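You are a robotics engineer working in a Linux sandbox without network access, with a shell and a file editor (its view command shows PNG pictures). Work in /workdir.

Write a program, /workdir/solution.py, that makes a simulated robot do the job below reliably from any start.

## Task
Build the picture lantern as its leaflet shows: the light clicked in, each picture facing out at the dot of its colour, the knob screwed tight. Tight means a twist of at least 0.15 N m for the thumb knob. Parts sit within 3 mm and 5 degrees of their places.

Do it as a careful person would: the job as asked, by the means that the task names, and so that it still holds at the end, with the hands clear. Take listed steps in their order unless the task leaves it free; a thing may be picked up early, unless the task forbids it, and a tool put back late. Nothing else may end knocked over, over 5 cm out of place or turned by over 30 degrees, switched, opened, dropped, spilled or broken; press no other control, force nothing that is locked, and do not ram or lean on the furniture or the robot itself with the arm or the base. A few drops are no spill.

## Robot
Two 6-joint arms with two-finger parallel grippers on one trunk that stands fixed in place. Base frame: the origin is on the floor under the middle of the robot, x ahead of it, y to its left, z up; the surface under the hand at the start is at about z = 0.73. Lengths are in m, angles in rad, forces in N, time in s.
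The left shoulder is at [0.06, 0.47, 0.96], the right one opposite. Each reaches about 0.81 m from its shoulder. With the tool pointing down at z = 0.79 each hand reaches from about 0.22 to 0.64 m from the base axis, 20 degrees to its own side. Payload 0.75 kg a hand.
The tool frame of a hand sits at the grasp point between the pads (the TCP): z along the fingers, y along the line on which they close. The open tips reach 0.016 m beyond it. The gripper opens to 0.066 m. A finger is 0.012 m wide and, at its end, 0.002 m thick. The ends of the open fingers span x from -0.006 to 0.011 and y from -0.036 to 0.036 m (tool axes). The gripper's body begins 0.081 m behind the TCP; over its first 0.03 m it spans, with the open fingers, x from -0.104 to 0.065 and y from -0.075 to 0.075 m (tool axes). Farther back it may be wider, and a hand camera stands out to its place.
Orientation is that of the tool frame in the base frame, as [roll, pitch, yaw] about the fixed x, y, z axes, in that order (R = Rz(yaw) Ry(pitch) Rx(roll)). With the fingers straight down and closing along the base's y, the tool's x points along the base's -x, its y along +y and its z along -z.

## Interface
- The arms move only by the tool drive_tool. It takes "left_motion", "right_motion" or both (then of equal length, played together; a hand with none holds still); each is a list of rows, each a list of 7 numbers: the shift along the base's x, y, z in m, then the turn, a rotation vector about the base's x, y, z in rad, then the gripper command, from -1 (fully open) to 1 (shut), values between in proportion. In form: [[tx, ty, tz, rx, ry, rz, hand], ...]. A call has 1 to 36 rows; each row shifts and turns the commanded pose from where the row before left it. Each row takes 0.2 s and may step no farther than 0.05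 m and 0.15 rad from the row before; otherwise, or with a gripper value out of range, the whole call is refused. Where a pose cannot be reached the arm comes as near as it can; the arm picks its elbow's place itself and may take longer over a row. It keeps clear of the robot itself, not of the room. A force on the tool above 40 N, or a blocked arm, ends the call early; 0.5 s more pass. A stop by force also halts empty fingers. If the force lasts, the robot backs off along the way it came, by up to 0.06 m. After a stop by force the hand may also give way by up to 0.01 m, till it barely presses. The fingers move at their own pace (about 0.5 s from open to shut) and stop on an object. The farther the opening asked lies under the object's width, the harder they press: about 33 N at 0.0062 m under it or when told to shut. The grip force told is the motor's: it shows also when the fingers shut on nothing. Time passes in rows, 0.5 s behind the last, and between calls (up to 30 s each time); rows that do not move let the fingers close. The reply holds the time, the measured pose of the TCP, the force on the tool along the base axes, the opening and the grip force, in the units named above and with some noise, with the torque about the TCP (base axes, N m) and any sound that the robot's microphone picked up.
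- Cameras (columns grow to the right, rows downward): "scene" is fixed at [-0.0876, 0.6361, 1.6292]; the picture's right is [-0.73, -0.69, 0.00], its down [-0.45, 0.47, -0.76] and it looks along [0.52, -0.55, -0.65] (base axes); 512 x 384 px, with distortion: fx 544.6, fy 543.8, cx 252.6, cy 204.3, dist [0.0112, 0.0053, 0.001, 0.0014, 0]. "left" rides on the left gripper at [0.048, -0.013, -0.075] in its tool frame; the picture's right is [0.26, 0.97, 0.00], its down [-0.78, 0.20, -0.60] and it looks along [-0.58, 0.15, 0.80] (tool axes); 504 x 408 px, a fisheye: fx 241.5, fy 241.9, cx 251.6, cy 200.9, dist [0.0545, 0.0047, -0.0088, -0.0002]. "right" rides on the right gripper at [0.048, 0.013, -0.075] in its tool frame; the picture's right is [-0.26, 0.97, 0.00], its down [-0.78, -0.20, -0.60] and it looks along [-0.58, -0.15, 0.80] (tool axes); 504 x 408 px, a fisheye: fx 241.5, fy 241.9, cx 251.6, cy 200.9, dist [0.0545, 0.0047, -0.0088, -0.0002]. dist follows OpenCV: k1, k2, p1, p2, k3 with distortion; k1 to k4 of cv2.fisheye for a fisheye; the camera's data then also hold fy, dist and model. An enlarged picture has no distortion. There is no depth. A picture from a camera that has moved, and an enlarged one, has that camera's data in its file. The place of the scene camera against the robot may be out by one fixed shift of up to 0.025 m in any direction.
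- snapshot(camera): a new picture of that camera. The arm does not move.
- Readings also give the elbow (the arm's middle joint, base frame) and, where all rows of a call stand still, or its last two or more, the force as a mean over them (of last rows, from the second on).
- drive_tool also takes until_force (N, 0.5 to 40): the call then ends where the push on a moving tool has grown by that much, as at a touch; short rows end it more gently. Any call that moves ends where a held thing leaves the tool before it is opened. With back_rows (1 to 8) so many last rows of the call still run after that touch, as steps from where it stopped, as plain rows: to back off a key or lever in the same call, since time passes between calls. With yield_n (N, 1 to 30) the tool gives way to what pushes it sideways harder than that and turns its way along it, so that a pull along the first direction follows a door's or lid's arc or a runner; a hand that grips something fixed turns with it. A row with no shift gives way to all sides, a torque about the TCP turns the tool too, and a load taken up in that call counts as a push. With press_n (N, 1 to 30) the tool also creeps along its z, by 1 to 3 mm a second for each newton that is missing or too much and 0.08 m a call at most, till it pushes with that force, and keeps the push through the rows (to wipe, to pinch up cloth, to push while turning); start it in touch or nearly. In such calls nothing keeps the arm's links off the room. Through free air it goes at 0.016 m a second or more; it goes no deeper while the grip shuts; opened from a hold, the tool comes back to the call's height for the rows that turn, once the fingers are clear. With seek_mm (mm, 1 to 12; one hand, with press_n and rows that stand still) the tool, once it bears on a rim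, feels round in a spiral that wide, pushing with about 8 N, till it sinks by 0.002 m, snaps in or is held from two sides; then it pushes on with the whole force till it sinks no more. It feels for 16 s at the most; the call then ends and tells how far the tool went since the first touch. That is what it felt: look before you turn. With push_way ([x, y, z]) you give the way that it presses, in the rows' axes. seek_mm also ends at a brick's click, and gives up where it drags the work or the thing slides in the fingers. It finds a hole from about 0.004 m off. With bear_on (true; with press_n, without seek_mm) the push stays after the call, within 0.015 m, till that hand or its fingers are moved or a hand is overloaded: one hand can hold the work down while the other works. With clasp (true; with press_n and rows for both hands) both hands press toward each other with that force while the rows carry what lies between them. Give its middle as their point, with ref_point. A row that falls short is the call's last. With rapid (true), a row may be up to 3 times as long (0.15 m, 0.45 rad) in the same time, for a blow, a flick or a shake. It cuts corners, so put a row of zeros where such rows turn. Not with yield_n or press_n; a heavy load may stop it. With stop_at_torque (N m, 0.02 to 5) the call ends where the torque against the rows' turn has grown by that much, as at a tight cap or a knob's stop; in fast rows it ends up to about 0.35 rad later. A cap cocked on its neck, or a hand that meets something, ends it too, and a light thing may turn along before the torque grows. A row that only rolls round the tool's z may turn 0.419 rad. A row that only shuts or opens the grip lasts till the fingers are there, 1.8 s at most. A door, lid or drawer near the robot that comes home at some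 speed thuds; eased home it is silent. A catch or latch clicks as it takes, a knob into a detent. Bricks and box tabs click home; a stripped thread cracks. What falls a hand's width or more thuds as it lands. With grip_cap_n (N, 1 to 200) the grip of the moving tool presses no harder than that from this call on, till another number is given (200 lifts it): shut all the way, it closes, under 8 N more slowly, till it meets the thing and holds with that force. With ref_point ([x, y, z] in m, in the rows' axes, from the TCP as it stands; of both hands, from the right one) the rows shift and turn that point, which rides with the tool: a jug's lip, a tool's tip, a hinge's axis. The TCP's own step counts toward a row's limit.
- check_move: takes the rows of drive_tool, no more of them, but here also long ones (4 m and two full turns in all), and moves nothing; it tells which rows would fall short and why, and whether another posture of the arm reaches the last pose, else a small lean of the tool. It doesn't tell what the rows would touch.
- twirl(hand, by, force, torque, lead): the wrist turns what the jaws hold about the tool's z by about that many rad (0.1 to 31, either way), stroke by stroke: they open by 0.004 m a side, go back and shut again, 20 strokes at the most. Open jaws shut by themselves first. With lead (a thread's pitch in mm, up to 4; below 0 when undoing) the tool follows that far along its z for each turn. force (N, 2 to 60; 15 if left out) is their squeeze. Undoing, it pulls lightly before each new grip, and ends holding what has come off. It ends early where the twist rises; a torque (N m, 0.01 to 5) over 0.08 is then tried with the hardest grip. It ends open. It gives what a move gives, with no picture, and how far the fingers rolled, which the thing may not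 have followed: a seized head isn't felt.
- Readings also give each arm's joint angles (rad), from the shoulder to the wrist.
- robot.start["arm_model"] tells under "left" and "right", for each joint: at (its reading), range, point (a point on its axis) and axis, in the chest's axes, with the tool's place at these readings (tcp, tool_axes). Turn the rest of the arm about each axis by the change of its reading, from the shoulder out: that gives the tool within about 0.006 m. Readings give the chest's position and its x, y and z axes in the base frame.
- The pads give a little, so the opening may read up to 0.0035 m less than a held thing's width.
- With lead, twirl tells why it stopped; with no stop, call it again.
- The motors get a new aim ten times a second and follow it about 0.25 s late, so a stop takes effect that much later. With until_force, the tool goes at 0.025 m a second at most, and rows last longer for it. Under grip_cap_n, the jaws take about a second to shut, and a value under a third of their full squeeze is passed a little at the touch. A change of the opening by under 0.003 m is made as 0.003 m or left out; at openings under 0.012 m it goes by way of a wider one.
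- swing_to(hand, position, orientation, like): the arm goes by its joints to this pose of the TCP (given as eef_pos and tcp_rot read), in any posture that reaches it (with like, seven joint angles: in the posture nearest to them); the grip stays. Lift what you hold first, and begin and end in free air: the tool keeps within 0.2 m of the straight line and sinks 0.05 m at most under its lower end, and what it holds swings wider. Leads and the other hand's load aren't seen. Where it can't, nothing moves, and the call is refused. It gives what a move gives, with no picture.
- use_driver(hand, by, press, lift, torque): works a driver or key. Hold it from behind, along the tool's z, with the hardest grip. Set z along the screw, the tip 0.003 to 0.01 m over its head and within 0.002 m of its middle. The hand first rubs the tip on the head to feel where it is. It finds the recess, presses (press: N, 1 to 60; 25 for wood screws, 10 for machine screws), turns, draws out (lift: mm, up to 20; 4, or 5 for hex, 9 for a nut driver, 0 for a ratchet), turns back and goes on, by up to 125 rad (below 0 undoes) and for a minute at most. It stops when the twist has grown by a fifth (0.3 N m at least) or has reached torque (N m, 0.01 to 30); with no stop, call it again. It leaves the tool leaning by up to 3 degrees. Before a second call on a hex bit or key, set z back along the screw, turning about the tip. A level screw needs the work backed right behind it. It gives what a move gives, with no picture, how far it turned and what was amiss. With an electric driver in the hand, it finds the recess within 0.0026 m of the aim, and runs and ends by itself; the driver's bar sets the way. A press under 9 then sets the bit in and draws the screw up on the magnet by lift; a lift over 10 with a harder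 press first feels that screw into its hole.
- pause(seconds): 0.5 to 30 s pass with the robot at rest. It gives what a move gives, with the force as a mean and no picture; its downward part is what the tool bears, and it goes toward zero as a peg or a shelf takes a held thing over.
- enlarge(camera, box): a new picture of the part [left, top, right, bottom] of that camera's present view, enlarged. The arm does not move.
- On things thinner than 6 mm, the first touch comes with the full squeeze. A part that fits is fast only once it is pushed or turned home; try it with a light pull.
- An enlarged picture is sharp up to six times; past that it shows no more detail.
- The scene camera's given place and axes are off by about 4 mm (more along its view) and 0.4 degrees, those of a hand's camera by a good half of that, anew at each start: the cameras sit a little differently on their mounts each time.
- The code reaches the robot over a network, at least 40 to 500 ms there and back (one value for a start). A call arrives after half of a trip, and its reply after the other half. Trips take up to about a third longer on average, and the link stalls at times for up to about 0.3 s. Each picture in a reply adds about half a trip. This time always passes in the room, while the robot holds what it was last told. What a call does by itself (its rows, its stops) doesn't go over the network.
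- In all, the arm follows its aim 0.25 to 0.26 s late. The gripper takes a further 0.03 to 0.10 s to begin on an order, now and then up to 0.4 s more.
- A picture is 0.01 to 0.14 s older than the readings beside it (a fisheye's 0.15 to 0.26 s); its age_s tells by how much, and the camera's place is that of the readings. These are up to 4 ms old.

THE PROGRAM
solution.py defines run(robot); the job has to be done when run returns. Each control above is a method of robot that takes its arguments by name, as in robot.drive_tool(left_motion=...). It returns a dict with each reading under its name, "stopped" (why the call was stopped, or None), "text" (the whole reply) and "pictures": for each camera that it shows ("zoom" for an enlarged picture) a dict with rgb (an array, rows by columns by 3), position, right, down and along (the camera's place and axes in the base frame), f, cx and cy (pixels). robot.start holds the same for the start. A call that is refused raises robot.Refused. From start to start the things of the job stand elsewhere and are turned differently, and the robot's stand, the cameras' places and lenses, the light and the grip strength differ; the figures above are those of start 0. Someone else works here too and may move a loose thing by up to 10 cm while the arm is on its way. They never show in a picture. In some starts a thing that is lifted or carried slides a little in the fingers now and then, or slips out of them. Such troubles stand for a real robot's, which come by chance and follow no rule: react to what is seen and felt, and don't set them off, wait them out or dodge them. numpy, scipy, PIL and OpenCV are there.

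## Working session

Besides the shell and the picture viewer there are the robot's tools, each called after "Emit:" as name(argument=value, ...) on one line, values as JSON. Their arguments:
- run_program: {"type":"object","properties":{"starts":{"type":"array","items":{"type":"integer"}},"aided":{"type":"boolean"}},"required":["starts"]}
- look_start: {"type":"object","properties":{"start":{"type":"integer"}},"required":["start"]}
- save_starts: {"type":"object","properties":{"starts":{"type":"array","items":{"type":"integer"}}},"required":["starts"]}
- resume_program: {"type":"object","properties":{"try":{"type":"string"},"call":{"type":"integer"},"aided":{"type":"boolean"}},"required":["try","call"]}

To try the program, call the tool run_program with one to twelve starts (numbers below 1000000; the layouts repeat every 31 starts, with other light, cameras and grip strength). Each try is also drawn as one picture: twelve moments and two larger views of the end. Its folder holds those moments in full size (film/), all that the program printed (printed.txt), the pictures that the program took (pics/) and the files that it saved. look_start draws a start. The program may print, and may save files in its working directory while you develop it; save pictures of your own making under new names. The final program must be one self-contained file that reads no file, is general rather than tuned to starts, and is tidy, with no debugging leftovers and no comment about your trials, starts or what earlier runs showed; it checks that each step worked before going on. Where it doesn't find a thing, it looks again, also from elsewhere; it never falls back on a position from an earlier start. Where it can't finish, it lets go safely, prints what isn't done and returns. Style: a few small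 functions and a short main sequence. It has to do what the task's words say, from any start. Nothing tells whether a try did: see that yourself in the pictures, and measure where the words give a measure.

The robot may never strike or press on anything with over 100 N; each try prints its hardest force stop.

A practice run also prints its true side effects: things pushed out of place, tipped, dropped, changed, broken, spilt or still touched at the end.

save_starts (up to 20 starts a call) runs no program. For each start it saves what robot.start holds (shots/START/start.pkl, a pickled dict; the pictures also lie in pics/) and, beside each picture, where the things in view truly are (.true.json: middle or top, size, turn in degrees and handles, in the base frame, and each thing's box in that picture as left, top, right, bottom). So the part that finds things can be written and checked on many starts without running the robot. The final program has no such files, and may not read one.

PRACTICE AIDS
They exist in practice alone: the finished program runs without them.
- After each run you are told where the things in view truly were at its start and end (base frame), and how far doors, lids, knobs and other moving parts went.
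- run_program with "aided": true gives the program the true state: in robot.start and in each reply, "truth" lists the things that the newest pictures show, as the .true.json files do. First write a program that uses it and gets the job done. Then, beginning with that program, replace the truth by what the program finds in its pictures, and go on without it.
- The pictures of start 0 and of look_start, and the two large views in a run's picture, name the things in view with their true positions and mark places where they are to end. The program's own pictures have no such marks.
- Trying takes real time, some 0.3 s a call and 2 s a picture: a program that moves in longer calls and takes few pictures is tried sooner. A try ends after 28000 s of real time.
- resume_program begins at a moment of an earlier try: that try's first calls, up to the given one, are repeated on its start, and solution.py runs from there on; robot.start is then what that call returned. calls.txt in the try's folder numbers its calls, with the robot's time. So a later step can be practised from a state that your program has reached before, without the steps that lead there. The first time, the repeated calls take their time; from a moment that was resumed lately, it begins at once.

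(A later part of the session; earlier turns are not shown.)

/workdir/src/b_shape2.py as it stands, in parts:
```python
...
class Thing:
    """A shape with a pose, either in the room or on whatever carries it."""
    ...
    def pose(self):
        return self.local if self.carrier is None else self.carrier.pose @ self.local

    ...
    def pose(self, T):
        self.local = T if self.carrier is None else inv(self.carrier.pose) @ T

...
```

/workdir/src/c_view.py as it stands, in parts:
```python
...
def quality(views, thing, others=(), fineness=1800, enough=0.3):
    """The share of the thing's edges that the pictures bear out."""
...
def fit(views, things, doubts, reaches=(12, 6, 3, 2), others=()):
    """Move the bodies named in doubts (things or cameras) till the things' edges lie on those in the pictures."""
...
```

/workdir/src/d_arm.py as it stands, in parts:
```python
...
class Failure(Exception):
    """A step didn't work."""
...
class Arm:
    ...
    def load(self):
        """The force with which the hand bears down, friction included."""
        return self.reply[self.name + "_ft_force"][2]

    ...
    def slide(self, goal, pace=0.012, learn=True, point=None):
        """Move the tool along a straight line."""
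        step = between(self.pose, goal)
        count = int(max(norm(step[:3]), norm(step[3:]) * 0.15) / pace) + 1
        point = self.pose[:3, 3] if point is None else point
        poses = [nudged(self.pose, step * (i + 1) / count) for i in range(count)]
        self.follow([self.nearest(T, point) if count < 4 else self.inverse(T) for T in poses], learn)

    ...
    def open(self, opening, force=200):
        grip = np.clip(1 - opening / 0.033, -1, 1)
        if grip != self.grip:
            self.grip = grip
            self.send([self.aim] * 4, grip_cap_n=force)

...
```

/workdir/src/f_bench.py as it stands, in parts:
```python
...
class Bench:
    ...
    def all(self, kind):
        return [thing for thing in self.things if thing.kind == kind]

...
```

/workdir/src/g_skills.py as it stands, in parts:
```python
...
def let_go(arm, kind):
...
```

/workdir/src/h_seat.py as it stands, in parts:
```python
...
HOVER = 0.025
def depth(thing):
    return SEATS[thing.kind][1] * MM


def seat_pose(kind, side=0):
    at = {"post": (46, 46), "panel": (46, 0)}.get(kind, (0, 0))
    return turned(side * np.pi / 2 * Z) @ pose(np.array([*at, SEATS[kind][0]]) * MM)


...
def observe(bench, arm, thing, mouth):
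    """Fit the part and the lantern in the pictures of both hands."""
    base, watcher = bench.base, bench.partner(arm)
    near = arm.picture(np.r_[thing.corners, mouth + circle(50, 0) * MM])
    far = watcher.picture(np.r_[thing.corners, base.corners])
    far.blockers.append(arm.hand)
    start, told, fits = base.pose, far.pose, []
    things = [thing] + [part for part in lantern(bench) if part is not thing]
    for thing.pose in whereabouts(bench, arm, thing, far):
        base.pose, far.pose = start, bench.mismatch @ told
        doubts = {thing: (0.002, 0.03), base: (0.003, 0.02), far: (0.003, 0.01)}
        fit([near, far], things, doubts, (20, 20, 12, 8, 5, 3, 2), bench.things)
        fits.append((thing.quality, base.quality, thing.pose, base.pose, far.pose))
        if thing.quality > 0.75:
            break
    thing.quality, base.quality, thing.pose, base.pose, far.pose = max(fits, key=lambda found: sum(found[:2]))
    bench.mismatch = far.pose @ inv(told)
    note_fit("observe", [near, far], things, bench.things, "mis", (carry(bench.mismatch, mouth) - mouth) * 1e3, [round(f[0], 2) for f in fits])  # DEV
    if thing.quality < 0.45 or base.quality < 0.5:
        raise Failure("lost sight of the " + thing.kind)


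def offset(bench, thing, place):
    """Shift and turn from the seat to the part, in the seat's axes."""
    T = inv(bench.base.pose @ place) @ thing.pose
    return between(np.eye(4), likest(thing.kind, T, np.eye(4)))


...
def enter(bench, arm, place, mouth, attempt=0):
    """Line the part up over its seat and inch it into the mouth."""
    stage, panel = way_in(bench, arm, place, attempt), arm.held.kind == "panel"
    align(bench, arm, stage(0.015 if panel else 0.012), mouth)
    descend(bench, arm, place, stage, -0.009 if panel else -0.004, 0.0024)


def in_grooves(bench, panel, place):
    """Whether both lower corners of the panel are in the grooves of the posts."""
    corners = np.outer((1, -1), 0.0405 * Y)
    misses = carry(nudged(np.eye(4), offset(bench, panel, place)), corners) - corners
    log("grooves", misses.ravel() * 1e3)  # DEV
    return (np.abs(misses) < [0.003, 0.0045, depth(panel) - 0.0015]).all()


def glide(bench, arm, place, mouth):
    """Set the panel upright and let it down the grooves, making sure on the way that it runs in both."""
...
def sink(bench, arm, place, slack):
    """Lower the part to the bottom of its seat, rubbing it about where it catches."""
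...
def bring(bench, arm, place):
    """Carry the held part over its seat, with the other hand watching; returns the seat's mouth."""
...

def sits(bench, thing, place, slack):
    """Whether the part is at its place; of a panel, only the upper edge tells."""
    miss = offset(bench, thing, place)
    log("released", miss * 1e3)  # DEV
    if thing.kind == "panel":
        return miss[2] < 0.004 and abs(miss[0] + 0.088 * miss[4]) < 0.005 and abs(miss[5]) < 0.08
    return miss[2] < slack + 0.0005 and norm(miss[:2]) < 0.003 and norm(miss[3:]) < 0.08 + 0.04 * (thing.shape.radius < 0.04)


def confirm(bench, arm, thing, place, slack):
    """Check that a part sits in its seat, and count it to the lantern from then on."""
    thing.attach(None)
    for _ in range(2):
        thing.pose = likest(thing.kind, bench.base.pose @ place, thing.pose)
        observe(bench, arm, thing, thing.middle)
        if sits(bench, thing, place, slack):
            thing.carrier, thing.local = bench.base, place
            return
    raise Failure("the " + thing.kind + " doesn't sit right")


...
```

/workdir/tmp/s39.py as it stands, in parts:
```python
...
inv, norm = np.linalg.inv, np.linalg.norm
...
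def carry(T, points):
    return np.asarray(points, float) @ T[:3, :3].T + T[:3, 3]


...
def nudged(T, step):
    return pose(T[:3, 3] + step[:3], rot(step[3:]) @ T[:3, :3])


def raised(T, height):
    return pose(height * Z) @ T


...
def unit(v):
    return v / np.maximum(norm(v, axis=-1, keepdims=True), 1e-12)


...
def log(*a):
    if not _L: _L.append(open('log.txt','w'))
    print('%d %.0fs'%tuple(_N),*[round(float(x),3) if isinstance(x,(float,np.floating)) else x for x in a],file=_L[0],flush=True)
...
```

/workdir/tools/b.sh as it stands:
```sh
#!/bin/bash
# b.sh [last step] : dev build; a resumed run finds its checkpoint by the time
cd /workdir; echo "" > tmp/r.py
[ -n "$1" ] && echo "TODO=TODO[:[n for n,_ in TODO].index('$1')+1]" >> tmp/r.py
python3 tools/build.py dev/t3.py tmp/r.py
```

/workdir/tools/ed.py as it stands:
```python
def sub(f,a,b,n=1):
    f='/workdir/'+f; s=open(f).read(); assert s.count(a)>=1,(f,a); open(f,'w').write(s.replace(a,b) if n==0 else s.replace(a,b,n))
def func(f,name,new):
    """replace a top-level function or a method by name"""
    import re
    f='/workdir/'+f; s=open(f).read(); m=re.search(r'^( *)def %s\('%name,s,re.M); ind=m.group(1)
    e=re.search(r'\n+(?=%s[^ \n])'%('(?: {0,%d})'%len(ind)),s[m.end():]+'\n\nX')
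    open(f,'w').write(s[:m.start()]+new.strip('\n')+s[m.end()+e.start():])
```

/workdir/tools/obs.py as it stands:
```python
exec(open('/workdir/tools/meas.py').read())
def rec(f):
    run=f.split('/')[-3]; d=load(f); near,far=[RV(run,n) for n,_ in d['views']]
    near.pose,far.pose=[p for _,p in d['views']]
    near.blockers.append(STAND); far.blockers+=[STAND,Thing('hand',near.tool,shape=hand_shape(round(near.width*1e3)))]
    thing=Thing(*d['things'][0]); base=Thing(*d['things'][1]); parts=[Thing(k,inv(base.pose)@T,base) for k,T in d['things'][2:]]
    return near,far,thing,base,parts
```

```bash
cd /workdir; cat > tools/splay.py <<'E'
exec(open('/workdir/tools/obs.py').read())
import glob,sys
from multiprocessing import Pool
def one(f):
    try: near,far,thing,base,parts=rec(f)
    except Exception as e: return None
    places=[seat_pose('panel',s) for s in range(4)]
    place=min(places,key=lambda p:norm(((base.pose@p)[:2,3]-thing.pose[:2,3])))
    T=inv(base.pose@place)@thing.pose; h=T[2,3]
    if h>0.088: return None
    P=base.pose@place
    posts=sorted([p for p in parts if p.kind=='post'],key=lambda p:norm(p.middle-P[:3,3]))[:2]
    out=[]; things=[thing,base]+parts
    for post in posts:
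        q0=quality([near,far],post,things)
        way=np.sign((post.middle-P[:3,3])@P[:3,1])*P[:3,1]
        trials=[Thing('post',nudged(post.pose,np.r_[0,0,0,lean*np.cross(Z,way)])) for lean in (0,0.04,0.08,0.12)]
        others=[t for t in things if t is not post]
        for t in trials: fit([near,far],[t],{t:(0.001,0.03)},(8,5,3,2),others)
        t=max(trials,key=lambda t:t.quality)
        d=carry(t.pose,0.1*Z)-carry(post.pose,0.1*Z)
        out+=[q0,t.quality,d@way*1e3,d@P[:3,0]*1e3,d[2]*1e3]
    return f,h*1e3,near.width,out
if __name__=='__main__':
    fs=sorted(sum([glob.glob('/workdir/runs/%s/o/*observe_panel*.pkl'%a) for a in sys.argv[1:]],[]))
    with Pool(8) as p: R=[r for r in p.map(one,fs) if r]
    pickle.dump(R,open('/workdir/tmp/splay.pkl','wb')); print(len(R))
E
nproc; time python3 tools/splay.py '045_*' '041_*' '039_*' 2>&1 | tail -5
python3 - <<'E'
import pickle,numpy as np
np.set_printoptions(suppress=True,precision=1,linewidth=200)
R=pickle.load(open('/workdir/tmp/splay.pkl','rb'))
for name,sel in [('entry',lambda h,w:h>70),('mid',lambda h,w:20<h<=70),('low held',lambda h,w:h<=20 and w<0.005),('released',lambda h,w:h<=20 and w>=0.005)]:
    S=[r for r in R if sel(r[1],r[2])]
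    s=np.array([r[3][2]+r[3][7] for r in S]); print(name,len(S),np.percentile(s,[0,5,50,90,95,99,100]))
    for r in sorted(S,key=lambda r:-(r[3][2]+r[3][7]))[:7]: print('   ',r[0].split('/')[-3],r[0].split('/')[-1][:4],round(r[1],1),np.array(r[3]))
E
```

```text
2
555
entry 158 [-0.6  0.2  1.6  4.1  6.7 13.1 15.1]
    045_start44 0539 73.6 [ 0.8  0.8  0.1 -0.2 -0.2  0.4  0.8 15.1  2.4 -1. ]
    039_start14 0760 80.4 [ 0.   0.2 11.9  1.3 -0.7  0.3  0.7  1.9 -0.6 -0.1]
    045_start44 0537 83.4 [ 0.8  0.8  0.  -0.2 -0.3  0.5  0.8 12.5  1.4 -1. ]
    045_start44 0634 79.2 [ 0.4  0.6  4.2  0.5  0.3  0.5  0.7  7.8  1.9 -0.4]
    045_start34 0513 80.9 [ 0.6  0.9  7.6  0.7 -0.1  0.8  0.8 -0.  -0.1 -0.1]
    039_start6 0783 79.7 [ 0.8  0.8  0.1  0.  -0.   0.5  0.6  7.4  0.6 -0.7]
    039_start6 0528 82.7 [ 0.9  0.9  0.6 -0.2  0.2  0.6  0.8  6.7 -0.2 -0.1]
mid 136 [-1.1 -0.5  0.3  2.9  4.4 10.6 13. ]
    045_start44 0643 51.1 [ 0.7  0.7  0.   0.3  0.7  0.5  0.6 13.   1.2 -0.9]
    045_start39 0745 54.1 [ 0.4  0.4 11.2 -0.5 -0.6  0.8  0.9  0.8  0.5  0.3]
    045_start39 0743 54.9 [ 0.4  0.4  7.1  0.9 -0.7  0.8  0.9  1.   0.8  0.2]
    045_start32 0603 53.9 [ 0.5  0.9  7.8 -0.   0.1  0.8  0.8  0.   0.  -0.1]
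    045_start31 0696 51.1 [ 0.6  0.6 -0.   0.1 -0.   0.6  0.9  6.3  1.2 -0. ]
    045_start44 0566 52.7 [ 0.8  0.8  0.  -0.   0.2  0.5  0.9  5.7 -0.7 -0.2]
    041_start4 0707 52.7 [ 0.8  0.8 -0.   0.   0.2  0.6  0.9  4.5 -0.7 -0.2]
low held 131 [-0.8 -0.7  0.2  5.9  7.6 21.5 23.9]
    045_start44 0579 5.3 [ 0.3  0.9 10.4  0.4  0.8  0.4  0.9 13.5 -1.6 -0.7]
    045_start44 0733 5.4 [ 0.4  0.6 14.1  0.7 -1.1  0.3  0.5  7.5  0.  -0.4]
    041_start4 0720 6.4 [ 0.3  0.8  7.7  0.2  0.4  0.5  0.9 13.5 -1.  -0.3]
    045_start48 0695 5.0 [ 0.8  0.9 11.1  3.3 -0.6  0.8  0.8  0.   0.   0. ]
    039_start2 0481 6.4 [ 0.5  0.8  6.7  0.2 -0.1  0.8  0.9  2.1 -0.2 -0.2]
    045_start44 0655 3.5 [ 0.8  0.8 -0.   0.2  0.8  0.5  0.7  8.1  2.2 -0.1]
    041_start16 0893 4.4 [ 0.9  0.9  7.4 -1.6 -0.3  0.8  0.9  0.3  0.1  0.2]
released 130 [-1.1 -0.2  0.1  0.6  5.4 20.  21.3]
    045_start44 0738 4.1 [ 0.5  0.6 13.5  0.9 -0.6  0.3  0.6  7.8  0.4 -0.8]
    045_start44 0584 3.1 [ 0.5  0.8  9.9 -0.1 -0.4  0.5  0.8 10.7  0.1 -0.2]
    041_start4 0725 4.4 [ 0.3  0.8  7.1  0.1  0.1  0.6  0.9 11.5 -0.2  0.5]
    041_start4 0727 4.4 [ 0.3  0.8  7.8 -0.4  0.2  0.6  0.8 10.8 -0.2 -0.4]
    045_start44 0740 2.7 [ 0.5  0.6 13.5  0.9 -1.1  0.3  0.5  4.9 -0.1 -0.6]
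    039_start14 0786 -1.7 [ 0.7  0.7  0.   0.  -0.1  0.   0.3 12.4 -0.9 -0.8]
    045_start44 0660 0.6 [ 0.6  0.6 -0.   0.1  0.7  0.4  0.7  9.1  3.9 -0.6]
real	1m15.466s
user	2m24.681s
sys	0m4.238s
```

```bash
cd /workdir; python3 - <<'E'
import re
s=open('tools/splay.py').read()
s=s.replace("out+=[q0,t.quality,d@way*1e3,d@P[:3,0]*1e3,d[2]*1e3]",
"""c=min(carry(thing.pose,np.outer((1,-1),0.0405*Y)),key=lambda c:norm((c-post.middle)[:2]))
        e=c-carry(t.pose,carry(inv(t.pose),c)*Z)
        out+=[t.quality,-e@way*1e3,d@way*1e3,e@P[:3,0]*1e3,d[2]*1e3]""")
open('tools/splay.py','w').write(s)
E
python3 tools/splay.py '045_*' '041_*' '039_*' 2>&1 | tail -5
cat > tools/splay2.py <<'E'
import pickle,numpy as np
np.set_printoptions(suppress=True,precision=1,linewidth=200)
R=pickle.load(open('/workdir/tmp/splay.pkl','rb'))
for name,sel in [('entry',lambda h,w:h>70),('mid',lambda h,w:20<h<=70),('low held',lambda h,w:h<=20 and w<0.005),('released',lambda h,w:h<=20 and w>=0.005)]:
    S=[r for r in R if sel(r[1],r[2])]
    key=lambda r:max(r[3][1],r[3][6])
    s=np.array([key(r) for r in S]); print(name,len(S),np.percentile(s,[0,5,50,75,90,95,99,100]))
    for r in sorted(S,key=lambda r:-key(r))[:12]: print('   ',r[0].split('/')[-3],r[0].split('/')[-1][:4],round(r[1],1),np.array(r[3]))
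E
python3 tools/splay2.py
```

```text
555
entry 158 [ 5.9  6.1  6.9  7.6  9.  15.2 18.8 20.2]
    039_start6 0530 79.8 [ 0.8  2.2  6.5  3.7 -0.1  0.9 20.2  0.1  4.  -0.1]
    039_start6 0528 82.7 [ 0.9 19.6  0.6  2.2  0.2  0.8  4.   6.7  1.  -0.1]
    039_start14 0760 80.4 [ 0.2 18.2 11.9 -3.3 -0.7  0.7  6.   1.9 -0.8 -0.1]
    045_start44 0634 79.2 [ 0.6  6.2  4.2 -0.   0.3  0.7 15.9  7.8 -0.1 -0.4]
    045_start34 0515 80.9 [ 0.9  5.7  7.3  1.3 -0.3  0.8 15.7 -0.1 -0.8 -0.1]
    039_start6 0783 79.7 [ 0.8 15.5  0.1  0.1 -0.   0.6  6.   7.4  2.5 -0.7]
    045_start34 0513 80.9 [ 0.9  6.3  7.6  1.6 -0.1  0.8 15.4 -0.  -0.9 -0.1]
    039_start6 0781 80.2 [ 0.6  4.5  5.6  2.7 -0.3  0.8 15.2  0.1  0.4 -0.1]
    045_start44 0539 73.6 [ 0.8 15.2  0.1  2.  -0.2  0.8 11.1 15.1  2.8 -1. ]
    045_start44 0537 83.4 [ 0.8 14.5  0.   6.5 -0.3  0.8 10.7 12.5  7.2 -1. ]
    045_start50 0676 78.0 [ 0.9 10.6  0.2  1.2  0.2  0.7  5.5  5.6  0.4  0.5]
    045_start50 0674 78.2 [ 0.9 10.3  0.2  0.9  0.2  0.7  5.6  5.1  0.5  0.6]
mid 136 [ 5.3  5.4  5.9  6.6  8.   8.8 14.7 17.4]
    045_start39 0745 54.1 [ 0.4 17.4 11.2  2.9 -0.6  0.9  1.   0.8  0.7  0.3]
    045_start39 0743 54.9 [ 0.4 15.6  7.1  2.  -0.7  0.9  0.7  1.   1.   0.2]
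    045_start44 0643 51.1 [ 0.7  5.4  0.   0.1  0.7  0.6 13.  13.  -0.5 -0.9]
    039_start2 0527 53.3 [ 0.7  1.2  0.2 -1.  -0.1  0.8  9.7 -0.7 -0.5 -0.3]
    045_start32 0603 53.9 [ 0.9  9.2  7.8 -1.1  0.1  0.8  6.7  0.   0.  -0.1]
    039_start2 0468 51.5 [ 0.7  9.   0.1 -0.4 -0.2  0.9  2.  -0.4 -1.3 -0.3]
    041_start9 0743 53.5 [ 0.9  4.1  0.7  1.   0.   0.7  8.9  2.3  1.  -0.8]
    045_start44 0566 52.7 [ 0.8  5.8  0.  -0.5  0.2  0.9  8.8  5.7  1.  -0.2]
    041_start4 0707 52.7 [ 0.8  5.2 -0.   0.6  0.2  0.9  8.7  4.5  2.5 -0.2]
    045_start33 0537 54.1 [0.8 8.6 0.2 0.  0.  0.9 3.6 1.7 1.3 0.2]
    045_start46 0779 51.4 [ 0.9  5.2  4.3 -0.5  0.1  0.8  8.5 -0.  -0.4  0. ]
    041_start10 0472 56.0 [ 0.8  8.2  0.2 -0.4 -0.1  0.8  5.   3.1 -0.8 -0.3]
low held 131 [ 5.5  5.6  6.   6.3  6.7  7.5 11.3 19.6]
    039_start2 0481 6.4 [ 0.8 -5.7  6.7 -1.5 -0.1  0.9 19.6  2.1  0.3 -0.2]
    041_start10 0637 7.7 [ 0.8 -0.6 -0.  -3.3  0.   0.9 11.7 -0.7 -1.2 -0.7]
    045_start44 0733 5.4 [ 0.6 10.3 14.1 -0.1 -1.1  0.5  3.2  7.5  0.2 -0.4]
    045_start44 0579 5.3 [ 0.9  5.  10.4  0.1  0.8  0.9  9.2 13.5  3.2 -0.7]
    041_start4 0720 6.4 [ 0.8  5.2  7.7  0.6  0.4  0.9  8.7 13.5  2.1 -0.3]
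    041_start8 0673 2.2 [ 0.8  8.1  0.  -0.8  0.3  0.9  3.   0.4 -1.6  0.1]
    045_start48 0695 5.0 [ 0.9  7.7 11.1 -1.4 -0.6  0.8  4.8  0.  -0.6  0. ]
    041_start18 0498 1.6 [ 0.9  7.2  0.  -0.4  0.   0.9  4.5  7.1  0.3 -0.4]
    041_start9 0606 2.9 [ 0.9  3.7 -0.5 -0.6  0.3  0.9  7.   0.1 -0.3  0.2]
    041_start16 0806 4.3 [ 0.8  6.9 -0.   0.4  0.1  0.9  4.2 -0.3  0.5 -0.4]
    045_start32 0617 5.8 [ 0.9  6.8 -0.2 -0.8 -0.2  0.9  4.2  0.  -0.9 -0. ]
    041_start10 0776 5.9 [ 0.8  5.2  0.1 -0.4  0.1  0.9  6.7  7.3  0.6 -0.3]
released 130 [5.3 5.5 5.8 6.2 6.6 6.9 7.4 7.7]
    045_start44 0738 4.1 [ 0.6  7.7 13.5  0.6 -0.6  0.6  5.3  7.8  0.8 -0.8]
    045_start44 0660 0.6 [ 0.6  7.5 -0.   3.4  0.7  0.7  3.7  9.1  4.3 -0.6]
    039_start13 0833 0.0 [ 0.8  3.6 -0.1 -0.7  0.   0.8  7.3  0.4 -0.3 -0.1]
    045_start44 0740 2.7 [ 0.6  7.1 13.5  0.7 -1.1  0.5  6.   4.9  0.9 -0.6]
    041_start4 0727 4.4 [ 0.8  5.8  7.8 -1.8  0.2  0.8  7.1 10.8  0.8 -0.4]
    041_start4 0725 4.4 [ 0.8  5.9  7.1 -1.9  0.1  0.9  7.  11.5  0.6  0.5]
    041_start9 0688 -0.0 [ 0.9  6.9 -0.4  0.2 -0.2  0.9  4.3 -0.   0.4 -0.2]
    041_start12 0474 -0.3 [ 0.9  4.2 -0.  -0.3 -0.1  0.9  6.8  0.2 -0.6 -0.1]
    041_start16 0898 -0.2 [ 0.9  4.9 -0.  -0.3 -0.   1.   6.8  0.5  0.  -0.4]
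    039_start14 0886 2.1 [ 0.4  4.8  0.2 -1.   0.   0.9  6.8  0.6 -0.5 -0.2]
    045_start42 0669 -0.3 [ 0.8  4.6  0.  -0.4 -0.   0.9  6.8  0.6 -0.1 -0.2]
    039_start14 0786 -1.7 [ 0.7  5.2  0.   0.4 -0.1  0.3  6.7 12.4  2.1 -0.8]
```

```bash
cd /workdir; sed -i 's/key=lambda r:max(r\[3\]\[1\],r\[3\]\[6\])/key=lambda r:r[3][1]+r[3][6]/; s/\[:12\]/[:(16 if name=="entry" else 8)]/' tools/splay2.py; python3 tools/splay2.py; grep -n "RETRY\|released\|seated" runs/041_start4/log.txt | awk -F: '$2+0>700 && $2+0<900' | cut -c1-120
```

```text
entry 158 [10.7 11.5 12.7 13.6 15.1 21.4 24.6 26.3]
    045_start44 0539 73.6 [ 0.8 15.2  0.1  2.  -0.2  0.8 11.1 15.1  2.8 -1. ]
    045_start44 0537 83.4 [ 0.8 14.5  0.   6.5 -0.3  0.8 10.7 12.5  7.2 -1. ]
    039_start14 0760 80.4 [ 0.2 18.2 11.9 -3.3 -0.7  0.7  6.   1.9 -0.8 -0.1]
    039_start6 0528 82.7 [ 0.9 19.6  0.6  2.2  0.2  0.8  4.   6.7  1.  -0.1]
    039_start6 0530 79.8 [ 0.8  2.2  6.5  3.7 -0.1  0.9 20.2  0.1  4.  -0.1]
    045_start44 0634 79.2 [ 0.6  6.2  4.2 -0.   0.3  0.7 15.9  7.8 -0.1 -0.4]
    045_start34 0513 80.9 [ 0.9  6.3  7.6  1.6 -0.1  0.8 15.4 -0.  -0.9 -0.1]
    039_start6 0783 79.7 [ 0.8 15.5  0.1  0.1 -0.   0.6  6.   7.4  2.5 -0.7]
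    045_start34 0515 80.9 [ 0.9  5.7  7.3  1.3 -0.3  0.8 15.7 -0.1 -0.8 -0.1]
    039_start6 0781 80.2 [ 0.6  4.5  5.6  2.7 -0.3  0.8 15.2  0.1  0.4 -0.1]
    045_start50 0676 78.0 [ 0.9 10.6  0.2  1.2  0.2  0.7  5.5  5.6  0.4  0.5]
    045_start50 0694 78.9 [ 0.9  8.1  5.7  0.1 -0.   0.6  8.  -0.1  0.1  0.2]
    045_start50 0674 78.2 [ 0.9 10.3  0.2  0.9  0.2  0.7  5.6  5.1  0.5  0.6]
    041_start8 0744 80.3 [ 0.9 10.   0.1 -1.3  0.2  0.8  5.7  4.8 -0.8 -0.1]
    045_start44 0556 77.1 [ 0.8  6.5 -0.  -0.4  0.1  0.9  9.   5.1  0.1 -0.2]
    041_start10 0465 77.6 [ 0.8 10.   0.1  0.9  0.3  0.8  5.1  2.5 -0.3 -0.4]
mid 136 [10.4 10.7 11.1 11.5 12.8 13.7 17.7 18.5]
    045_start44 0643 51.1 [ 0.7  5.4  0.   0.1  0.7  0.6 13.  13.  -0.5 -0.9]
    045_start39 0745 54.1 [ 0.4 17.4 11.2  2.9 -0.6  0.9  1.   0.8  0.7  0.3]
    045_start39 0743 54.9 [ 0.4 15.6  7.1  2.  -0.7  0.9  0.7  1.   1.   0.2]
    045_start32 0603 53.9 [ 0.9  9.2  7.8 -1.1  0.1  0.8  6.7  0.   0.  -0.1]
    045_start31 0696 51.1 [ 0.6  7.7 -0.   0.4 -0.   0.9  7.1  6.3 -1.1 -0. ]
    045_start44 0566 52.7 [ 0.8  5.8  0.  -0.5  0.2  0.9  8.8  5.7  1.  -0.2]
    041_start4 0707 52.7 [ 0.8  5.2 -0.   0.6  0.2  0.9  8.7  4.5  2.5 -0.2]
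    045_start46 0779 51.4 [ 0.9  5.2  4.3 -0.5  0.1  0.8  8.5 -0.  -0.4  0. ]
low held 131 [10.4 10.7 11.1 11.3 11.8 12.1 13.9 14.2]
    045_start44 0579 5.3 [ 0.9  5.  10.4  0.1  0.8  0.9  9.2 13.5  3.2 -0.7]
    039_start2 0481 6.4 [ 0.8 -5.7  6.7 -1.5 -0.1  0.9 19.6  2.1  0.3 -0.2]
    041_start4 0720 6.4 [ 0.8  5.2  7.7  0.6  0.4  0.9  8.7 13.5  2.1 -0.3]
    045_start44 0733 5.4 [ 0.6 10.3 14.1 -0.1 -1.1  0.5  3.2  7.5  0.2 -0.4]
    045_start48 0695 5.0 [ 0.9  7.7 11.1 -1.4 -0.6  0.8  4.8  0.  -0.6  0. ]
    039_start5 0509 6.5 [ 0.9  6.2  7.2  0.1 -0.4  0.9  6.   0.1  0.  -0. ]
    039_start7 0620 6.6 [ 0.9  6.   5.9 -0.8 -0.4  0.9  6.1  0.1  0.1 -0. ]
    039_start1 0615 6.7 [ 0.9  6.4 -0.1 -0.1  0.   0.9  5.7  4.4 -0.9 -0. ]
released 130 [10.3 10.7 11.1 11.3 11.5 11.7 13.  13.1]
    045_start44 0740 2.7 [ 0.6  7.1 13.5  0.7 -1.1  0.5  6.   4.9  0.9 -0.6]
    041_start4 0725 4.4 [ 0.8  5.9  7.1 -1.9  0.1  0.9  7.  11.5  0.6  0.5]
    045_start44 0738 4.1 [ 0.6  7.7 13.5  0.6 -0.6  0.6  5.3  7.8  0.8 -0.8]
    041_start4 0727 4.4 [ 0.8  5.8  7.8 -1.8  0.2  0.8  7.1 10.8  0.8 -0.4]
    045_start44 0584 3.1 [ 0.8  6.4  9.9 -1.  -0.4  0.8  6.5 10.7 -0.9 -0.2]
    039_start14 0786 -1.7 [ 0.7  5.2  0.   0.4 -0.1  0.3  6.7 12.4  2.1 -0.8]
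    041_start16 0898 -0.2 [ 0.9  4.9 -0.  -0.3 -0.   1.   6.8  0.5  0.  -0.4]
    041_start16 0658 -0.0 [ 0.8  5.3  0.   0.6 -0.   0.9  6.4  0.1  0.2 -0.1]
396:720 1284s seated? [  1.35  -1.02   6.37  -1.88   6.04 -12.61]
399:725 1292s released [ -0.56  -0.05   4.37  13.25  30.84 -32.55]
401:727 1292s released [ -0.46  -0.18   4.38  18.96  26.39 -36.  ]
402:727 1292s RETRY Failure("the panel doesn't sit right") 
455:809 1432s seated? [ 0.37  0.74  6.22 16.9  -7.44  1.87]
458:814 1440s released [ 0.49 -0.48  0.05 -3.36 -3.65 -5.97]
```

```bash
cd /workdir; python3 - <<'E'
import sys; sys.path.insert(0,'tools')
from ed import *
f='src/h_seat.py'
sub(f,'''    """Fit the part and the lantern in the pictures of both hands."""''','''    """Fit the part and the lantern in the pictures of both hands, and return these."""''')
sub(f,'''        raise Failure("lost sight of the " + thing.kind)
''','''        raise Failure("lost sight of the " + thing.kind)
    return [near, far]
''')
sub(f,'''[0.003, 0.0045, depth(panel) - 0.0015]).all()
''','''[0.003, 0.0045, depth(panel) - 0.0035]).all()


def splay(bench, views, place):
    """How far the two posts beside a panel's place are forced apart, as by a panel that has missed a groove."""
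    centre, spread = (bench.base.pose @ place)[:3, 3], 0.0
    for post in sorted(bench.all("post"), key=lambda post: norm(post.middle - centre))[:2]:
        way, others = unit((post.middle - centre) * [1, 1, 0]), [thing for thing in bench.things if thing is not post]
        trials = [Thing("post", nudged(post.pose, np.r_[0, 0, 0, lean * np.cross(Z, way)])) for lean in (0, 0.04, 0.08, 0.12)]
        for trial in trials:
            fit(views, [trial], {trial: (0.001, 0.03)}, (8, 5, 3, 2), others)
        best = max(trials, key=lambda trial: trial.quality)
        spread += (best.middle - post.middle) @ way * (best.quality > 0.6)
    log("splay", spread * 1e3)  # DEV
    return spread
''')
func(f,'seat','''def is_down(bench, views, thing, place, slack):
    """Whether the held part is deep enough in its seat to be let go."""
    height = offset(bench, thing, place)[2]
    log("seated?", offset(bench, thing, place) * 1e3)  # DEV
    if thing.kind == "panel":
        return (height < slack or height < 0.012 and in_grooves(bench, thing, place)) and splay(bench, views, place) < 0.008
    return height < slack


def seat(bench, arm, place, slack):
    """Put the held part into its seat, till at most the slack is left, and let go."""
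    thing, mouth = arm.held, bring(bench, arm, place)
    for attempt in range(5):
        enter(bench, arm, place, mouth, attempt)
        if thing.kind == "panel":
            glide(bench, arm, place, mouth)
        else:
            sink(bench, arm, place, slack - 0.001)
        if is_down(bench, observe(bench, arm, thing, mouth), thing, place, slack):
            let_go(arm, thing.kind)
            return confirm(bench, arm, thing, place, slack)
        arm.slide(raised(arm.pose, depth(thing) + HOVER - offset(bench, thing, place)[2]), 0.004)
    raise Failure("the " + thing.kind + " doesn't go in")
''')
sub(f,'''def sits(bench, thing, place, slack):
    """Whether the part is at its place; of a panel, only the upper edge tells."""''','''def sits(bench, views, thing, place, slack):
    """Whether the part is at its place; of a panel, the upper edge and the posts tell."""''')
sub(f,'''and abs(miss[5]) < 0.08
''','''and abs(miss[5]) < 0.08 and splay(bench, views, place) < 0.004
''')
sub(f,'''        observe(bench, arm, thing, thing.middle)
        if sits(bench, thing, place, slack):''','''        if sits(bench, observe(bench, arm, thing, thing.middle), thing, place, slack):''')
E
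grep -n "sits(\|observe(" src/*.py | grep -v "def " ; cat src/h_zknob.py
```

```text
src/h_seat.py:103:        observe(bench, arm, thing, mouth)
src/h_seat.py:155:        observe(bench, arm, panel, mouth)
src/h_seat.py:185:    observe(bench, arm, thing, mouth)
src/h_seat.py:207:        if is_down(bench, observe(bench, arm, thing, mouth), thing, place, slack):
src/h_seat.py:228:        if sits(bench, observe(bench, arm, thing, thing.middle), thing, place, slack):
src/h_zknob.py:14:    observe(bench, arm, knob, mouth)
src/h_zknob.py:33:    observe(bench, arm, roof, knob.middle)


# ---------------------------------------------------------------- screwing the knob

ROOF_TOP, STROKE = 0.034, 2.6
TIGHT, AMPLE = 0.2, 0.27


def start_knob(bench, knob, roof):
    """Set the knob on the stud and give it a first turn."""
    arm, place = fetch(bench, knob, seat_pose("knob"), 0)
    mouth = bring(bench, arm, place)
    enter(bench, arm, place, mouth)
    observe(bench, arm, knob, mouth)
    miss = offset(bench, knob, place)
    log("on stud", miss * 1e3)  # DEV
    if miss[2] > depth(knob) or norm(miss[:2]) > 0.003:
        raise Failure("the knob misses the stud")
    knob.attach(roof)
    arm.held = None
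    arm.roll(STROKE - arm.q[5], knob.middle)
    let_go(arm, "knob")


def attend(bench, knob, roof):
    """Bring the nearer hand over the knob, and the other to where it can watch."""
    arm = bench.worker = bench.nearer(bench.base.middle)
    grip = knob_grip(arm, knob)
    post_watcher(bench, bench.partner(arm), knob.middle, alike("knob", grip, 12))
    arm.open(0.066)
    bench.travel(arm, raised(grip, 0.04))
    bench.mismatch = np.eye(4)
    observe(bench, arm, roof, knob.middle)


def gauge(bench, knob, roof):
    """How much of the roof shows under the knob's rim, and how far the roof is twisted on the base."""
    arm, base = bench.worker, Thing("base", bench.base.pose)
    refit(bench, arm, roof, 0.006, turns=np.outer((0.1, -0.1, -0.2), Z))
    view = bench.partner(arm).picture(np.r_[knob.corners, base.corners])
    view.pose, view.blockers = bench.mismatch @ view.pose, view.blockers + [arm.hand]
    others = [thing for thing in bench.things if thing is not bench.base]
    fit([view], [roof], {view: (0.004, 0.01)}, (20, 20, 12, 6, 3, 2), others)
    fit([view], [base], {base: (0.004, 0.04)}, (20, 20, 12, 6, 3, 2), others)
    sides = bearing(carry(inv(roof.pose), view.pose[:3, 3])) + np.r_[-0.8:-0.35:4j, 0.35:0.8:4j]
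    rim = (0.0136 * spin(Z, sides) @ X)[:, None] + np.outer(ROOF_TOP + np.arange(-1, 11, 0.1) * MM, Z)
    gap = (np.median((tints(view, carry(roof.pose, rim))[..., 1] < 0.3).sum(1)) * 0.1 - 1) * MM
    knob.local, miss = pose((ROOF_TOP + max(gap, 0)) * Z), between(likest("roof", base.pose @ seat_pose("roof"), roof.pose), roof.pose)
    note_fit("gauge", [view], [roof, knob, base], others, "gap", gap * 1e3, "miss", miss * 1e3, told(arm))  # DEV
    if gap > 0.0098:
        knob.attach(None)
        raise Failure("the knob isn't on the stud")
    if miss[2] > 0.0035 or norm(miss[3:5]) > 0.045:
        roof.attach(None)
        raise Failure("the lantern's top has come off the posts")
    return gap, miss[5]


def knob_grip(arm, knob):
    """The tool pose, rolled as the hand is now, that has the middle of the pads on the knob's rim."""
    facing = likest("knob", knob.pose, arm.pose @ turned(np.pi * X))
    return facing @ pose(0.007 * Z, rot(np.pi * X) @ rot(-PADS[0] / (TOOL + PADS[2]) * Y)) @ pose(-PADS)


def back_off(bench, knob, roof, roll):
    """Let the knob go, roll the hand back over it and look."""
    arm = bench.worker
    arm.open(0.066)
    arm.settle(raised(knob_grip(arm, knob), 0.032), 0.006)
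    arm.roll(roll - arm.q[5], arm.pads)
    return gauge(bench, knob, roof)


def clasp(arm, knob, force, lowest):
    """Take the knob by its rim, so that the fingertips stay clear of the roof."""
    grip = knob_grip(arm, knob)
    for _ in range(6):
        arm.open(0.066)
        arm.settle(raised(grip, 0.004), 0.002, arm.pads)
        arm.settle(grip, 0.001, arm.pads)
        arm.relax()
        arm.open(0, force)
        arm.relax()
        at = carry(inv(knob.pose), arm.pads)
        log("clasp", at * 1e3, arm.width * 1e3)  # DEV
        if holds(arm, "knob") and lowest < at[2] < 0.0105 and norm(at[:2]) < 0.003:
            return
    raise Failure("can't get a good grip on the knob")


def twiddle(arm, knob):
    """Turn the knob in a grip too light to strain the lantern, but only till the hand strays or starts to lift it."""
    clasp(arm, knob, 6, 0.0055)
    track = [arm.pads]
    with contextlib.suppress(Failure):
        while arm.q[5] < STROKE - 0.1 and len(track) < 14:
            arm.roll(min(0.43, STROKE - arm.q[5]), arm.pads)
            track.append(arm.pads)
            if arm.pads[2] > np.min(track, 0)[2] + 0.001 or norm(arm.pads - track[0]) > 0.004:
                break
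    log("twiddle", arm.q[5], ((np.array(track) - track[0])[:, 2] * 1e3).round(1), (arm.pads - track[0])[:2] * 1e3, arm.twist)  # DEV


def stroke(bench, knob, roof):
    """Turn the knob as far as the wrist goes; returns the gap before."""
    arm, gap = bench.worker, back_off(bench, knob, roof, -STROKE)[0]
    for _ in range(6):
        if arm.q[5] < STROKE - 1:
            twiddle(arm, knob)
    return gap


def nudge(arm):
    """Roll the hand a little further; returns the torque that it takes."""
    arm.roll(0.035, arm.pads)
    return arm.twist


def tighten(bench, knob, roof):
    """Bear down on the knob, which steadies the lantern, and turn it in small steps; tells whether it got tight."""
    arm, twists, most = bench.worker, [0, 0], 0
    back_off(bench, knob, roof, -1)
    idle = np.mean([nudge(arm) for _ in range(5)])
    clasp(arm, knob, 200, 0.0065)
    arm.press(arm.pads, 7)
    for count in range(38):
        twists.append(nudge(arm) - idle)
        most = max(most, np.mean(twists[-3:]))
        if most > AMPLE or carry(inv(knob.pose), arm.pads)[2] < 0.0015 or count > 8 and np.mean(twists[-4:]) < 0.055:
            break
    log("tight ", "idle", idle, (np.array(twists) * 100).round(), carry(inv(knob.pose), arm.pads) * 1e3)  # DEV
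    bench.partner(arm).picture(np.r_[knob.corners, bench.base.corners]), log("loaded", told(arm))  # DEV
    arm.relax()
    return most > TIGHT and back_off(bench, knob, roof, 0)[0] < 0.001


def straighten(bench, knob, roof):
    """Turn back, in a light grip, what the lantern's top has been twisted by."""
    arm = bench.worker
    for _ in range(4):
        twist = back_off(bench, knob, roof, 0)[1]
        if abs(twist) < 0.06:
            return
        clasp(arm, knob, 6, 0.003)
        arm.roll(twist + 0.02, arm.pads, 0.03)
    raise Failure("the roof stays twisted")


def reseat(bench, knob, roof):
    """Lift the lantern's top by the knob, and set it on the posts anew."""
    if roof.carrier is None:
        attend(bench, knob, roof)
        clasp(bench.worker, knob, 15, 0.0045)
        roof.attach(bench.worker)
        bench.worker.held = roof
        bench.worker.slide(raised(bench.worker.pose, 0.02), 0.005)
    things, bench.things = bench.things, [thing for thing in bench.things if thing.kind not in ("plate", "knob")]
    try:
        seat(bench, bench.worker, roof.seat, 0.0025)
    finally:
        bench.things = things
```

```bash
cd /workdir; cat src/g_skills.py
```

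```text
# ---------------------------------------------------------------- taking and placing

def jaw_opening(kind):
    return min(KINDS[kind].width + 24, 66)


def holds(arm, kind):
    """Whether the fingers have stopped at this kind's width."""
    return abs(arm.width / MM - 0.95 * KINDS[kind].width + 0.3) < 1.5 + 0.07 * KINDS[kind].width


def grips(kind, most_lean):
    """Tool poses in a thing's frame; the fingers close along its x or an axis that looks alike."""
    leans = np.radians([lean for lean in range(-170, 181, 10) if abs(lean) <= min(most_lean, KINDS[kind].lean)])
    poses = [pose(np.array(KINDS[kind].point) * MM, pointing(side * np.pi / 2, lean)) @ pose(-CONTACT)
             for side in ((1,) if KINDS[kind].turns > 4 else (1, -1)) for lean in leans]
    return np.concatenate([alike(kind, np.eye(4), 24) @ grip for grip in poses])


def strain(arm, T, height):
    """How awkward these tool poses are, with the ways up and back from them; endless where out of reach."""
    ease = np.min([arm.ease(near) for near in (T, raised(T, height), backed(T, 0.06))], 0)
    lean = np.pi - tilt(T)
    cost = lean ** 2 + 0.5 * lean + 4 * (0.3 - ease).clip(0) + 0.06 * np.abs(arm.inverse(T)[..., 5])
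    return np.where((ease > 0.03) & (lean < 62 * DEG), cost, np.inf)


def plan(bench, thing, goals, height=0.05, most_lean=180, via=()):
    """The easiest arm, grip and goal with which the thing can be taken and brought there, if there is any."""
    if KINDS[thing.kind].turns > 4:
        thing.pose = min(alike(thing.kind, thing.pose), key=lambda T: abs(T[2, 0]))
    options, goals, others = grips(thing.kind, most_lean), np.array(goals), bench.obstacles(thing)
    stations = [*goals, *via, thing.pose]
    costs = np.array([strain(arm, thing.pose @ options, 0.04) + strain(arm, goals[:, None] @ options, height) for arm in bench.arms])
    hand = hand_shape(round(jaw_opening(thing.kind)))
    fixed = [other for other in others if not (via and thing.carrier and thing.carrier in (other, other.carrier))]

    @functools.cache
    def free(station, grip):
        T, about = raised(stations[station] @ options[grip], 0.006), fixed if station < len(stations) - 1 else others
        return all(other.gap(hand, near) > bench.margin and other.gap(SHAPES["body"], near) > 0.01 + 2 * bench.margin
                   for near in (T, backed(T, 0.04)) for other in about)

    for index in np.argsort(costs, axis=None)[:np.isfinite(costs).sum()]:
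        arm, goal, grip = np.unravel_index(index, costs.shape)
        if all(free(station, grip) for station in (*range(len(goals), len(stations)), goal)):
            return bench.arms[arm], options[grip], goals[goal]


def refit(bench, arm, thing, span=0.012, doubt=(0.004, 0.04), turns=()):
    """Correct the thing's pose from one close look; it may also have turned by about one of these rotation vectors."""
    view = arm.picture(np.concatenate([thing.corners + span * way for way in (X, -X, Y, -Y)]))
    for best in locate([view], thing, [thing.pose @ turned(turn) for turn in (0 * Z, *turns)], span, doubt, bench.things, 2 + len(turns))[:1]:
        note_fit("refit", [view], [best], [t for t in bench.things if t is not thing], between(thing.pose, best.pose) * 1e3)  # DEV
        if best.quality > 0.55:
            thing.pose = likest(thing.kind, best.pose, thing.pose)
            return
    if thing is not arm.held:
        raise Failure("the " + thing.kind + " isn't where it was")


def grasp(bench, arm, thing, grip):
    log("plan", thing.kind, arm.name, 180 - tilt(thing.pose @ grip) / DEG, "tilt", tilt(thing.pose) / DEG)  # DEV
    arm.open(jaw_opening(thing.kind) * MM)
    bench.travel(arm, backed(thing.pose @ grip, 0.06))
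    for back in (0.06, 0.025):
        arm.settle(backed(thing.pose @ grip, back), 0.003)
        refit(bench, arm, thing, turns=np.outer((0.05, -0.05, 0.1, -0.1), Y) if thing.kind == "panel" else ())
    arm.settle(backed(thing.pose @ grip, 0.008), 0.002)
    arm.settle(thing.pose @ grip, 0.0015)
    log("at grip", between(thing.pose @ grip, arm.pose) * 1e3)  # DEV
    arm.open(0)
    log("shut", arm.width * 1e3, arm.reply[arm.name + "_finger_force"], between(thing.pose @ grip, arm.pose) * 1e3)  # DEV
    if not holds(arm, thing.kind):
        raise Failure("the fingers missed the " + thing.kind)


def pick(bench, arm, thing, grip):
    grasp(bench, arm, thing, grip)
    thing.attach(arm)
    thing.local, arm.held, start = pose(-carry(thing.local @ grip, CONTACT)[1] * Y) @ thing.local, thing, arm.pose
    arm.slide(raised(start, 0.02), 0.005)
    arm.settle(raised(start, 0.11 if bench.base.gap(thing.shape, raised(thing.pose, -0.02)) < 0.004 else 0.04), 0.005)
    refit(bench, arm, thing, 0.006, (0.002, 0.04))


def let_go(arm, kind):
    if arm.held:
        arm.held.attach(None)
    arm.held = None
    arm.open(jaw_opening(kind) * MM)
    arm.slide(backed(arm.pose, 0.012), 0.006)
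    arm.slide(backed(arm.pose, 0.04))


def put(bench, arm, goal):
    """Set the held thing down on the table."""
    thing = arm.held
    bench.travel(arm, raised(goal, 0.035) @ inv(thing.local))
    refit(bench, arm, thing, 0.008, (0.002, 0.05))
    arm.settle(raised(goal, 0.01) @ inv(thing.local), 0.002)
    arm.slide(raised(goal, -0.003) @ inv(thing.local), 0.004, learn=False)
    arm.press(thing.middle, 2)
    log("put", between(goal, thing.pose) * 1e3)  # DEV
    let_go(arm, thing.kind)


def free_spots(bench, thing):
    """Places on the table, away from the workplace, those with the most room round them first."""
    places = np.array([[x, y, TABLE + 0.02] for x in np.arange(0.27, 0.46, 0.03) for y in np.arange(-0.42, 0.45, 0.04) if y < 0.13 or x < 0.32])
    others = [other for other in bench.things if other is not thing]

    def room(place):
        gaps = [other.shape.distance(carry(inv(other.pose), [place])) for other in others]
        return min(*gaps, norm((place - bench.reserved)[:, :2], axis=1).min() - 0.12, 0.08)

    return sorted((place for place in places if room(place) > 0.02), key=lambda place: 0.03 * norm(place - thing.middle) - room(place))


def rests(bench, thing):
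    """Sets of like poses in which the thing can be left on the table: upright ones and lying ones."""
    places, kind = free_spots(bench, thing), thing.kind
    upright = [resting(kind, place, 0, 0) for place in places if kind not in ("post", "panel")]
    lying = [resting(kind, place, np.pi / 2, bearing(bench.nearer(place).shoulder - place) + turn)
             for place in places[:8] for turn in (0, 1.57, -1.57, 0.8, -0.8, 2.3, -2.3) if 90 in KINDS[kind].tilts]
    return [[alike(kind, T, 12) for T in poses] for poses in (upright, lying)]


def set_aside(bench, thing, *wishes):
    """Move a thing to a free spot from which a plan with these wishes works; one that is upside down may have to lie on its side first."""
    (upright, lying), start = rests(bench, thing), thing.pose
    raising = [sum(map(list, upright[:3]), [])]
    stages = [(stop, wishes or raising) for stop in upright + lying] + [(stop, raising) for stop in lying if wishes and tilt(start) > 2]
    for stop, then in stages:
        thing.pose = stop[0]
        handy, thing.pose = plan(bench, thing, *then), start
        if choice := handy and plan(bench, thing, stop):
            arm, grip, goal = choice
            pick(bench, arm, thing, grip)
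            put(bench, arm, goal)
            bench.inspect(thing)
            return
    raise Failure("can't reach the " + thing.kind)


def haul(bench, body, part, stops):
    """Slide a body over the table through these poses, gripping a part of it, anew where need be."""
    local = inv(body.pose) @ part.pose
    for count in range(len(stops), 0, -1):
        via = [nudged(A, share * between(A, B)) @ local for A, B in zip([body.pose] + stops, stops[:count])
               for share in np.linspace(0, 1, int(norm(between(A, B)) / 0.015) + 2)]
        if choice := plan(bench, part, via[-1:], 0, via=via):
            break
    else:
        raise Failure("can't get hold of the " + body.kind)
    arm, grip, _ = choice
    grasp(bench, arm, part, grip)
    body.attach(arm)
    try:
        for T in stops[:count]:
            arm.slide(T @ inv(body.local), 0.008, learn=False)
        log("hauled", between(T, body.pose) * 1e3)  # DEV
    finally:
        body.attach(None)
        let_go(arm, part.kind)
    if stops[count:]:
        haul(bench, body, part, stops[count:])
```

```bash
cd /workdir; bash tools/b.sh panel1; python3 -c "import ast;ast.parse(open('solution.py').read())"; cat tools/build.py; cat dev/t3.py | head -60
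```

```text
"""build.py [dev files...] : concatenates src/*.py (+ dev/util.py + dev files) into solution.py; without dev files the '# DEV' lines are stripped"""
import sys,glob
s=''.join(open(f).read() for f in sorted(glob.glob('/workdir/src/*.py')))
if sys.argv[1:]:
    for f in ['/workdir/dev/util.py']+sys.argv[1:]: s+='\n\n'+open(f).read()
else: s=''.join(l for l in s.splitlines(True) if not l.rstrip().endswith('# DEV'))
open('/workdir/solution.py','w').write(s.rstrip('\n')+'\n')
compile(s,'solution.py','exec')
NAMES_="cal find base click globe drag post0 post1 post2 post3 panel0 panel1 panel2 back panel3 plate roof knob".split()
def need(f):
    def g(bench):
        if not insist(bench,f) and f is not return_rack: withdraw(bench); raise Failure('gave up')
    return g
TODO=[(n,need(f)) for n,(_,f) in zip(NAMES_,STEPS)]+[('away',withdraw)]
def spoil(bench):
    (knob,),(roof,)=bench.all('knob'),bench.all('roof'); arm=bench.worker
    clasp(arm,knob,15,.0045); T=arm.pose; arm.slide(raised(T,.014),.004); arm.settle(pose([.004,.004,.013])@T); arm.slide(pose([.004,.004,.006])@T,.003,False); arm.open(.066)
    arm.slide(raised(arm.pose,.04))
SPOIL=os.path.exists('/workdir/tmp/spoil')
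def run(robot): steps(robot,TODO[:-1]+[('spoil',spoil),('knob2',need(fit_knob))]*SPOIL+TODO[-1:])
def told(arm):
    t=arm.robot.truth; t=t.get('things',t) if isinstance(t,dict) else t
    try: return ' '.join('%s %.1f/%.1f'%(x['name'].split()[-1],x['centre'][2]*1e3,x['yaw']) for x in t if x['name'].split()[-1] in('knob','roof','plate','base'))
    except Exception as e: return repr(e)+str(t)[:200]
```

Emit:
resume_program(try="045_start44", call=480)

```text
start 44: the program ran to its end; ended at 1166 s after 209 calls; force stops 0; side effects: none; picture: runs/046_start44/film.png
truly, at the start (base frame, m): lantern base middle [0.59, 0.046, 0.743], turned 92.0 degrees; corner post middle [0.49, 0.375, 0.79], turned -90.0 degrees; corner post middle [0.49, 0.315, 0.79], turned -90.0 degrees; corner post middle [0.49, 0.255, 0.79], turned -90.0 degrees; corner post middle [0.49, 0.195, 0.79], turned -90.0 degrees; blue picture panel middle [0.633, 0.345, 0.779], turned -90.0 degrees; orange picture panel middle [0.56, 0.345, 0.779], turned -90.0 degrees; green picture panel middle [0.56, 0.225, 0.779], turned -90.0 degrees; purple picture panel middle [0.633, 0.225, 0.779], turned -90.0 degrees; light globe middle [0.292, -0.222, 0.749], turned 85.0 degrees; ceiling plate middle [0.591, -0.175, 0.772], turned -89.0 degrees; lantern roof middle [0.652, -0.402, 0.762], turned 67.0 degrees; light module middle [0.484, -0.342, 0.752], turned -179.0 degrees; thumb knob middle [0.433, -0.056, 0.739], turned 135.0 degrees; lantern roof board middle [0.553, -0.251, 0.738], turned -89.0 degrees; lantern wall board middle [0.56, 0.285, 0.738], turned -90.0 degrees
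truly, at the end (base frame, m): lantern base middle [0.296, 0.029, 0.743], turned 93.0 degrees; corner post middle [0.253, -0.02, 0.799], turned -177.0 degrees; corner post middle [0.248, 0.072, 0.799], turned -177.0 degrees; blue picture panel middle [0.597, 0.375, 0.779], turned -96.0 degrees; orange picture panel middle [0.525, 0.383, 0.779], turned -96.0 degrees; green picture panel middle [0.508, 0.264, 0.779], turned -96.0 degrees; purple picture panel middle [0.584, 0.256, 0.779], turned -96.0 degrees; ceiling plate middle [0.591, -0.175, 0.772], turned -89.0 degrees; lantern roof middle [0.651, -0.403, 0.762], turned 67.0 degrees; lantern roof board middle [0.552, -0.251, 0.738], turned -89.0 degrees; lantern leaflet middle [0.821, -0.023, 0.863], turned -88.0 degrees; lantern wall board middle [0.518, 0.323, 0.738], turned -96.0 degrees
resume (0.39999999999997726, -45, '045_start42', 'post3')
trouble: there is no free way for the left hand
trouble: can't find the kit
trouble: can't find the kit
trouble: there is no free way for the left hand
trouble: there is no free way for the left hand
FAILED in panel0 Failure('gave up')
```

```bash
cd /workdir; grep -n "resume" -B12 -A12 dev/util.py | sed -n 1,50p
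```

```text
51-            for k,v in SHAPES.items():
52-                if v is o: return 's'+k
53-class _U(pickle.Unpickler):
54-    def persistent_load(s,k): return s.robot if k=='r' else globals()[k[1:]] if k[0]=='c' else SHAPES[k[1:]]
55-def save(name,bench):
56-    for t in bench.things: t.__dict__.pop('views',None)
57-    for a in bench.arms: a.reply={k:v for k,v in a.reply.items() if k!='pictures'}; a.lens.fields={}
58-    _P(open('ck_%s.pkl'%name,'wb')).dump((_N[0],bench)); log('CHECKPOINT',name,_N[0])
59-    with open('ck.txt','a') as f: print(name,_N[0],_N[1],file=f)
60-def restore(robot,f):
61-    u=_U(open(f,'rb')); u.robot=robot; _N[0],bench=u.load(); return bench
62-def steps(robot,todo):
63:    """todo: list of (name, function(bench)); resume: (run dir, name of the last step done)"""
64-    import traceback
65:    robot=Spy(robot); resume=None
66-    if robot.start['t']>1:
67-        import glob
68-        L=[(abs(float(l.split()[2])-robot.start['t']),-int(f.split('/')[3][:3]),f.split('/')[3],l.split()[0]) for f in glob.glob('/workdir/runs/*/ck.txt') for l in open(f)]
69:        resume=min(L)[2:]; print('resume',min(L))
70:    if resume:
71:        bench=restore(robot,'/workdir/runs/%s/ck_%s.pkl'%resume); todo=todo[[n for n,_ in todo].index(resume[1])+1:]
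72-    else: bench=Bench(robot)
73-    for name,f in todo:
74-        try: f(bench)
75-        except Exception as e:
76-            log(traceback.format_exc()); print('FAILED in',name,repr(e)); return
77-        save(name,bench)
78-    print('done')
79-def named(bench,kind): return [t for t in bench.things if t.kind==kind]
```

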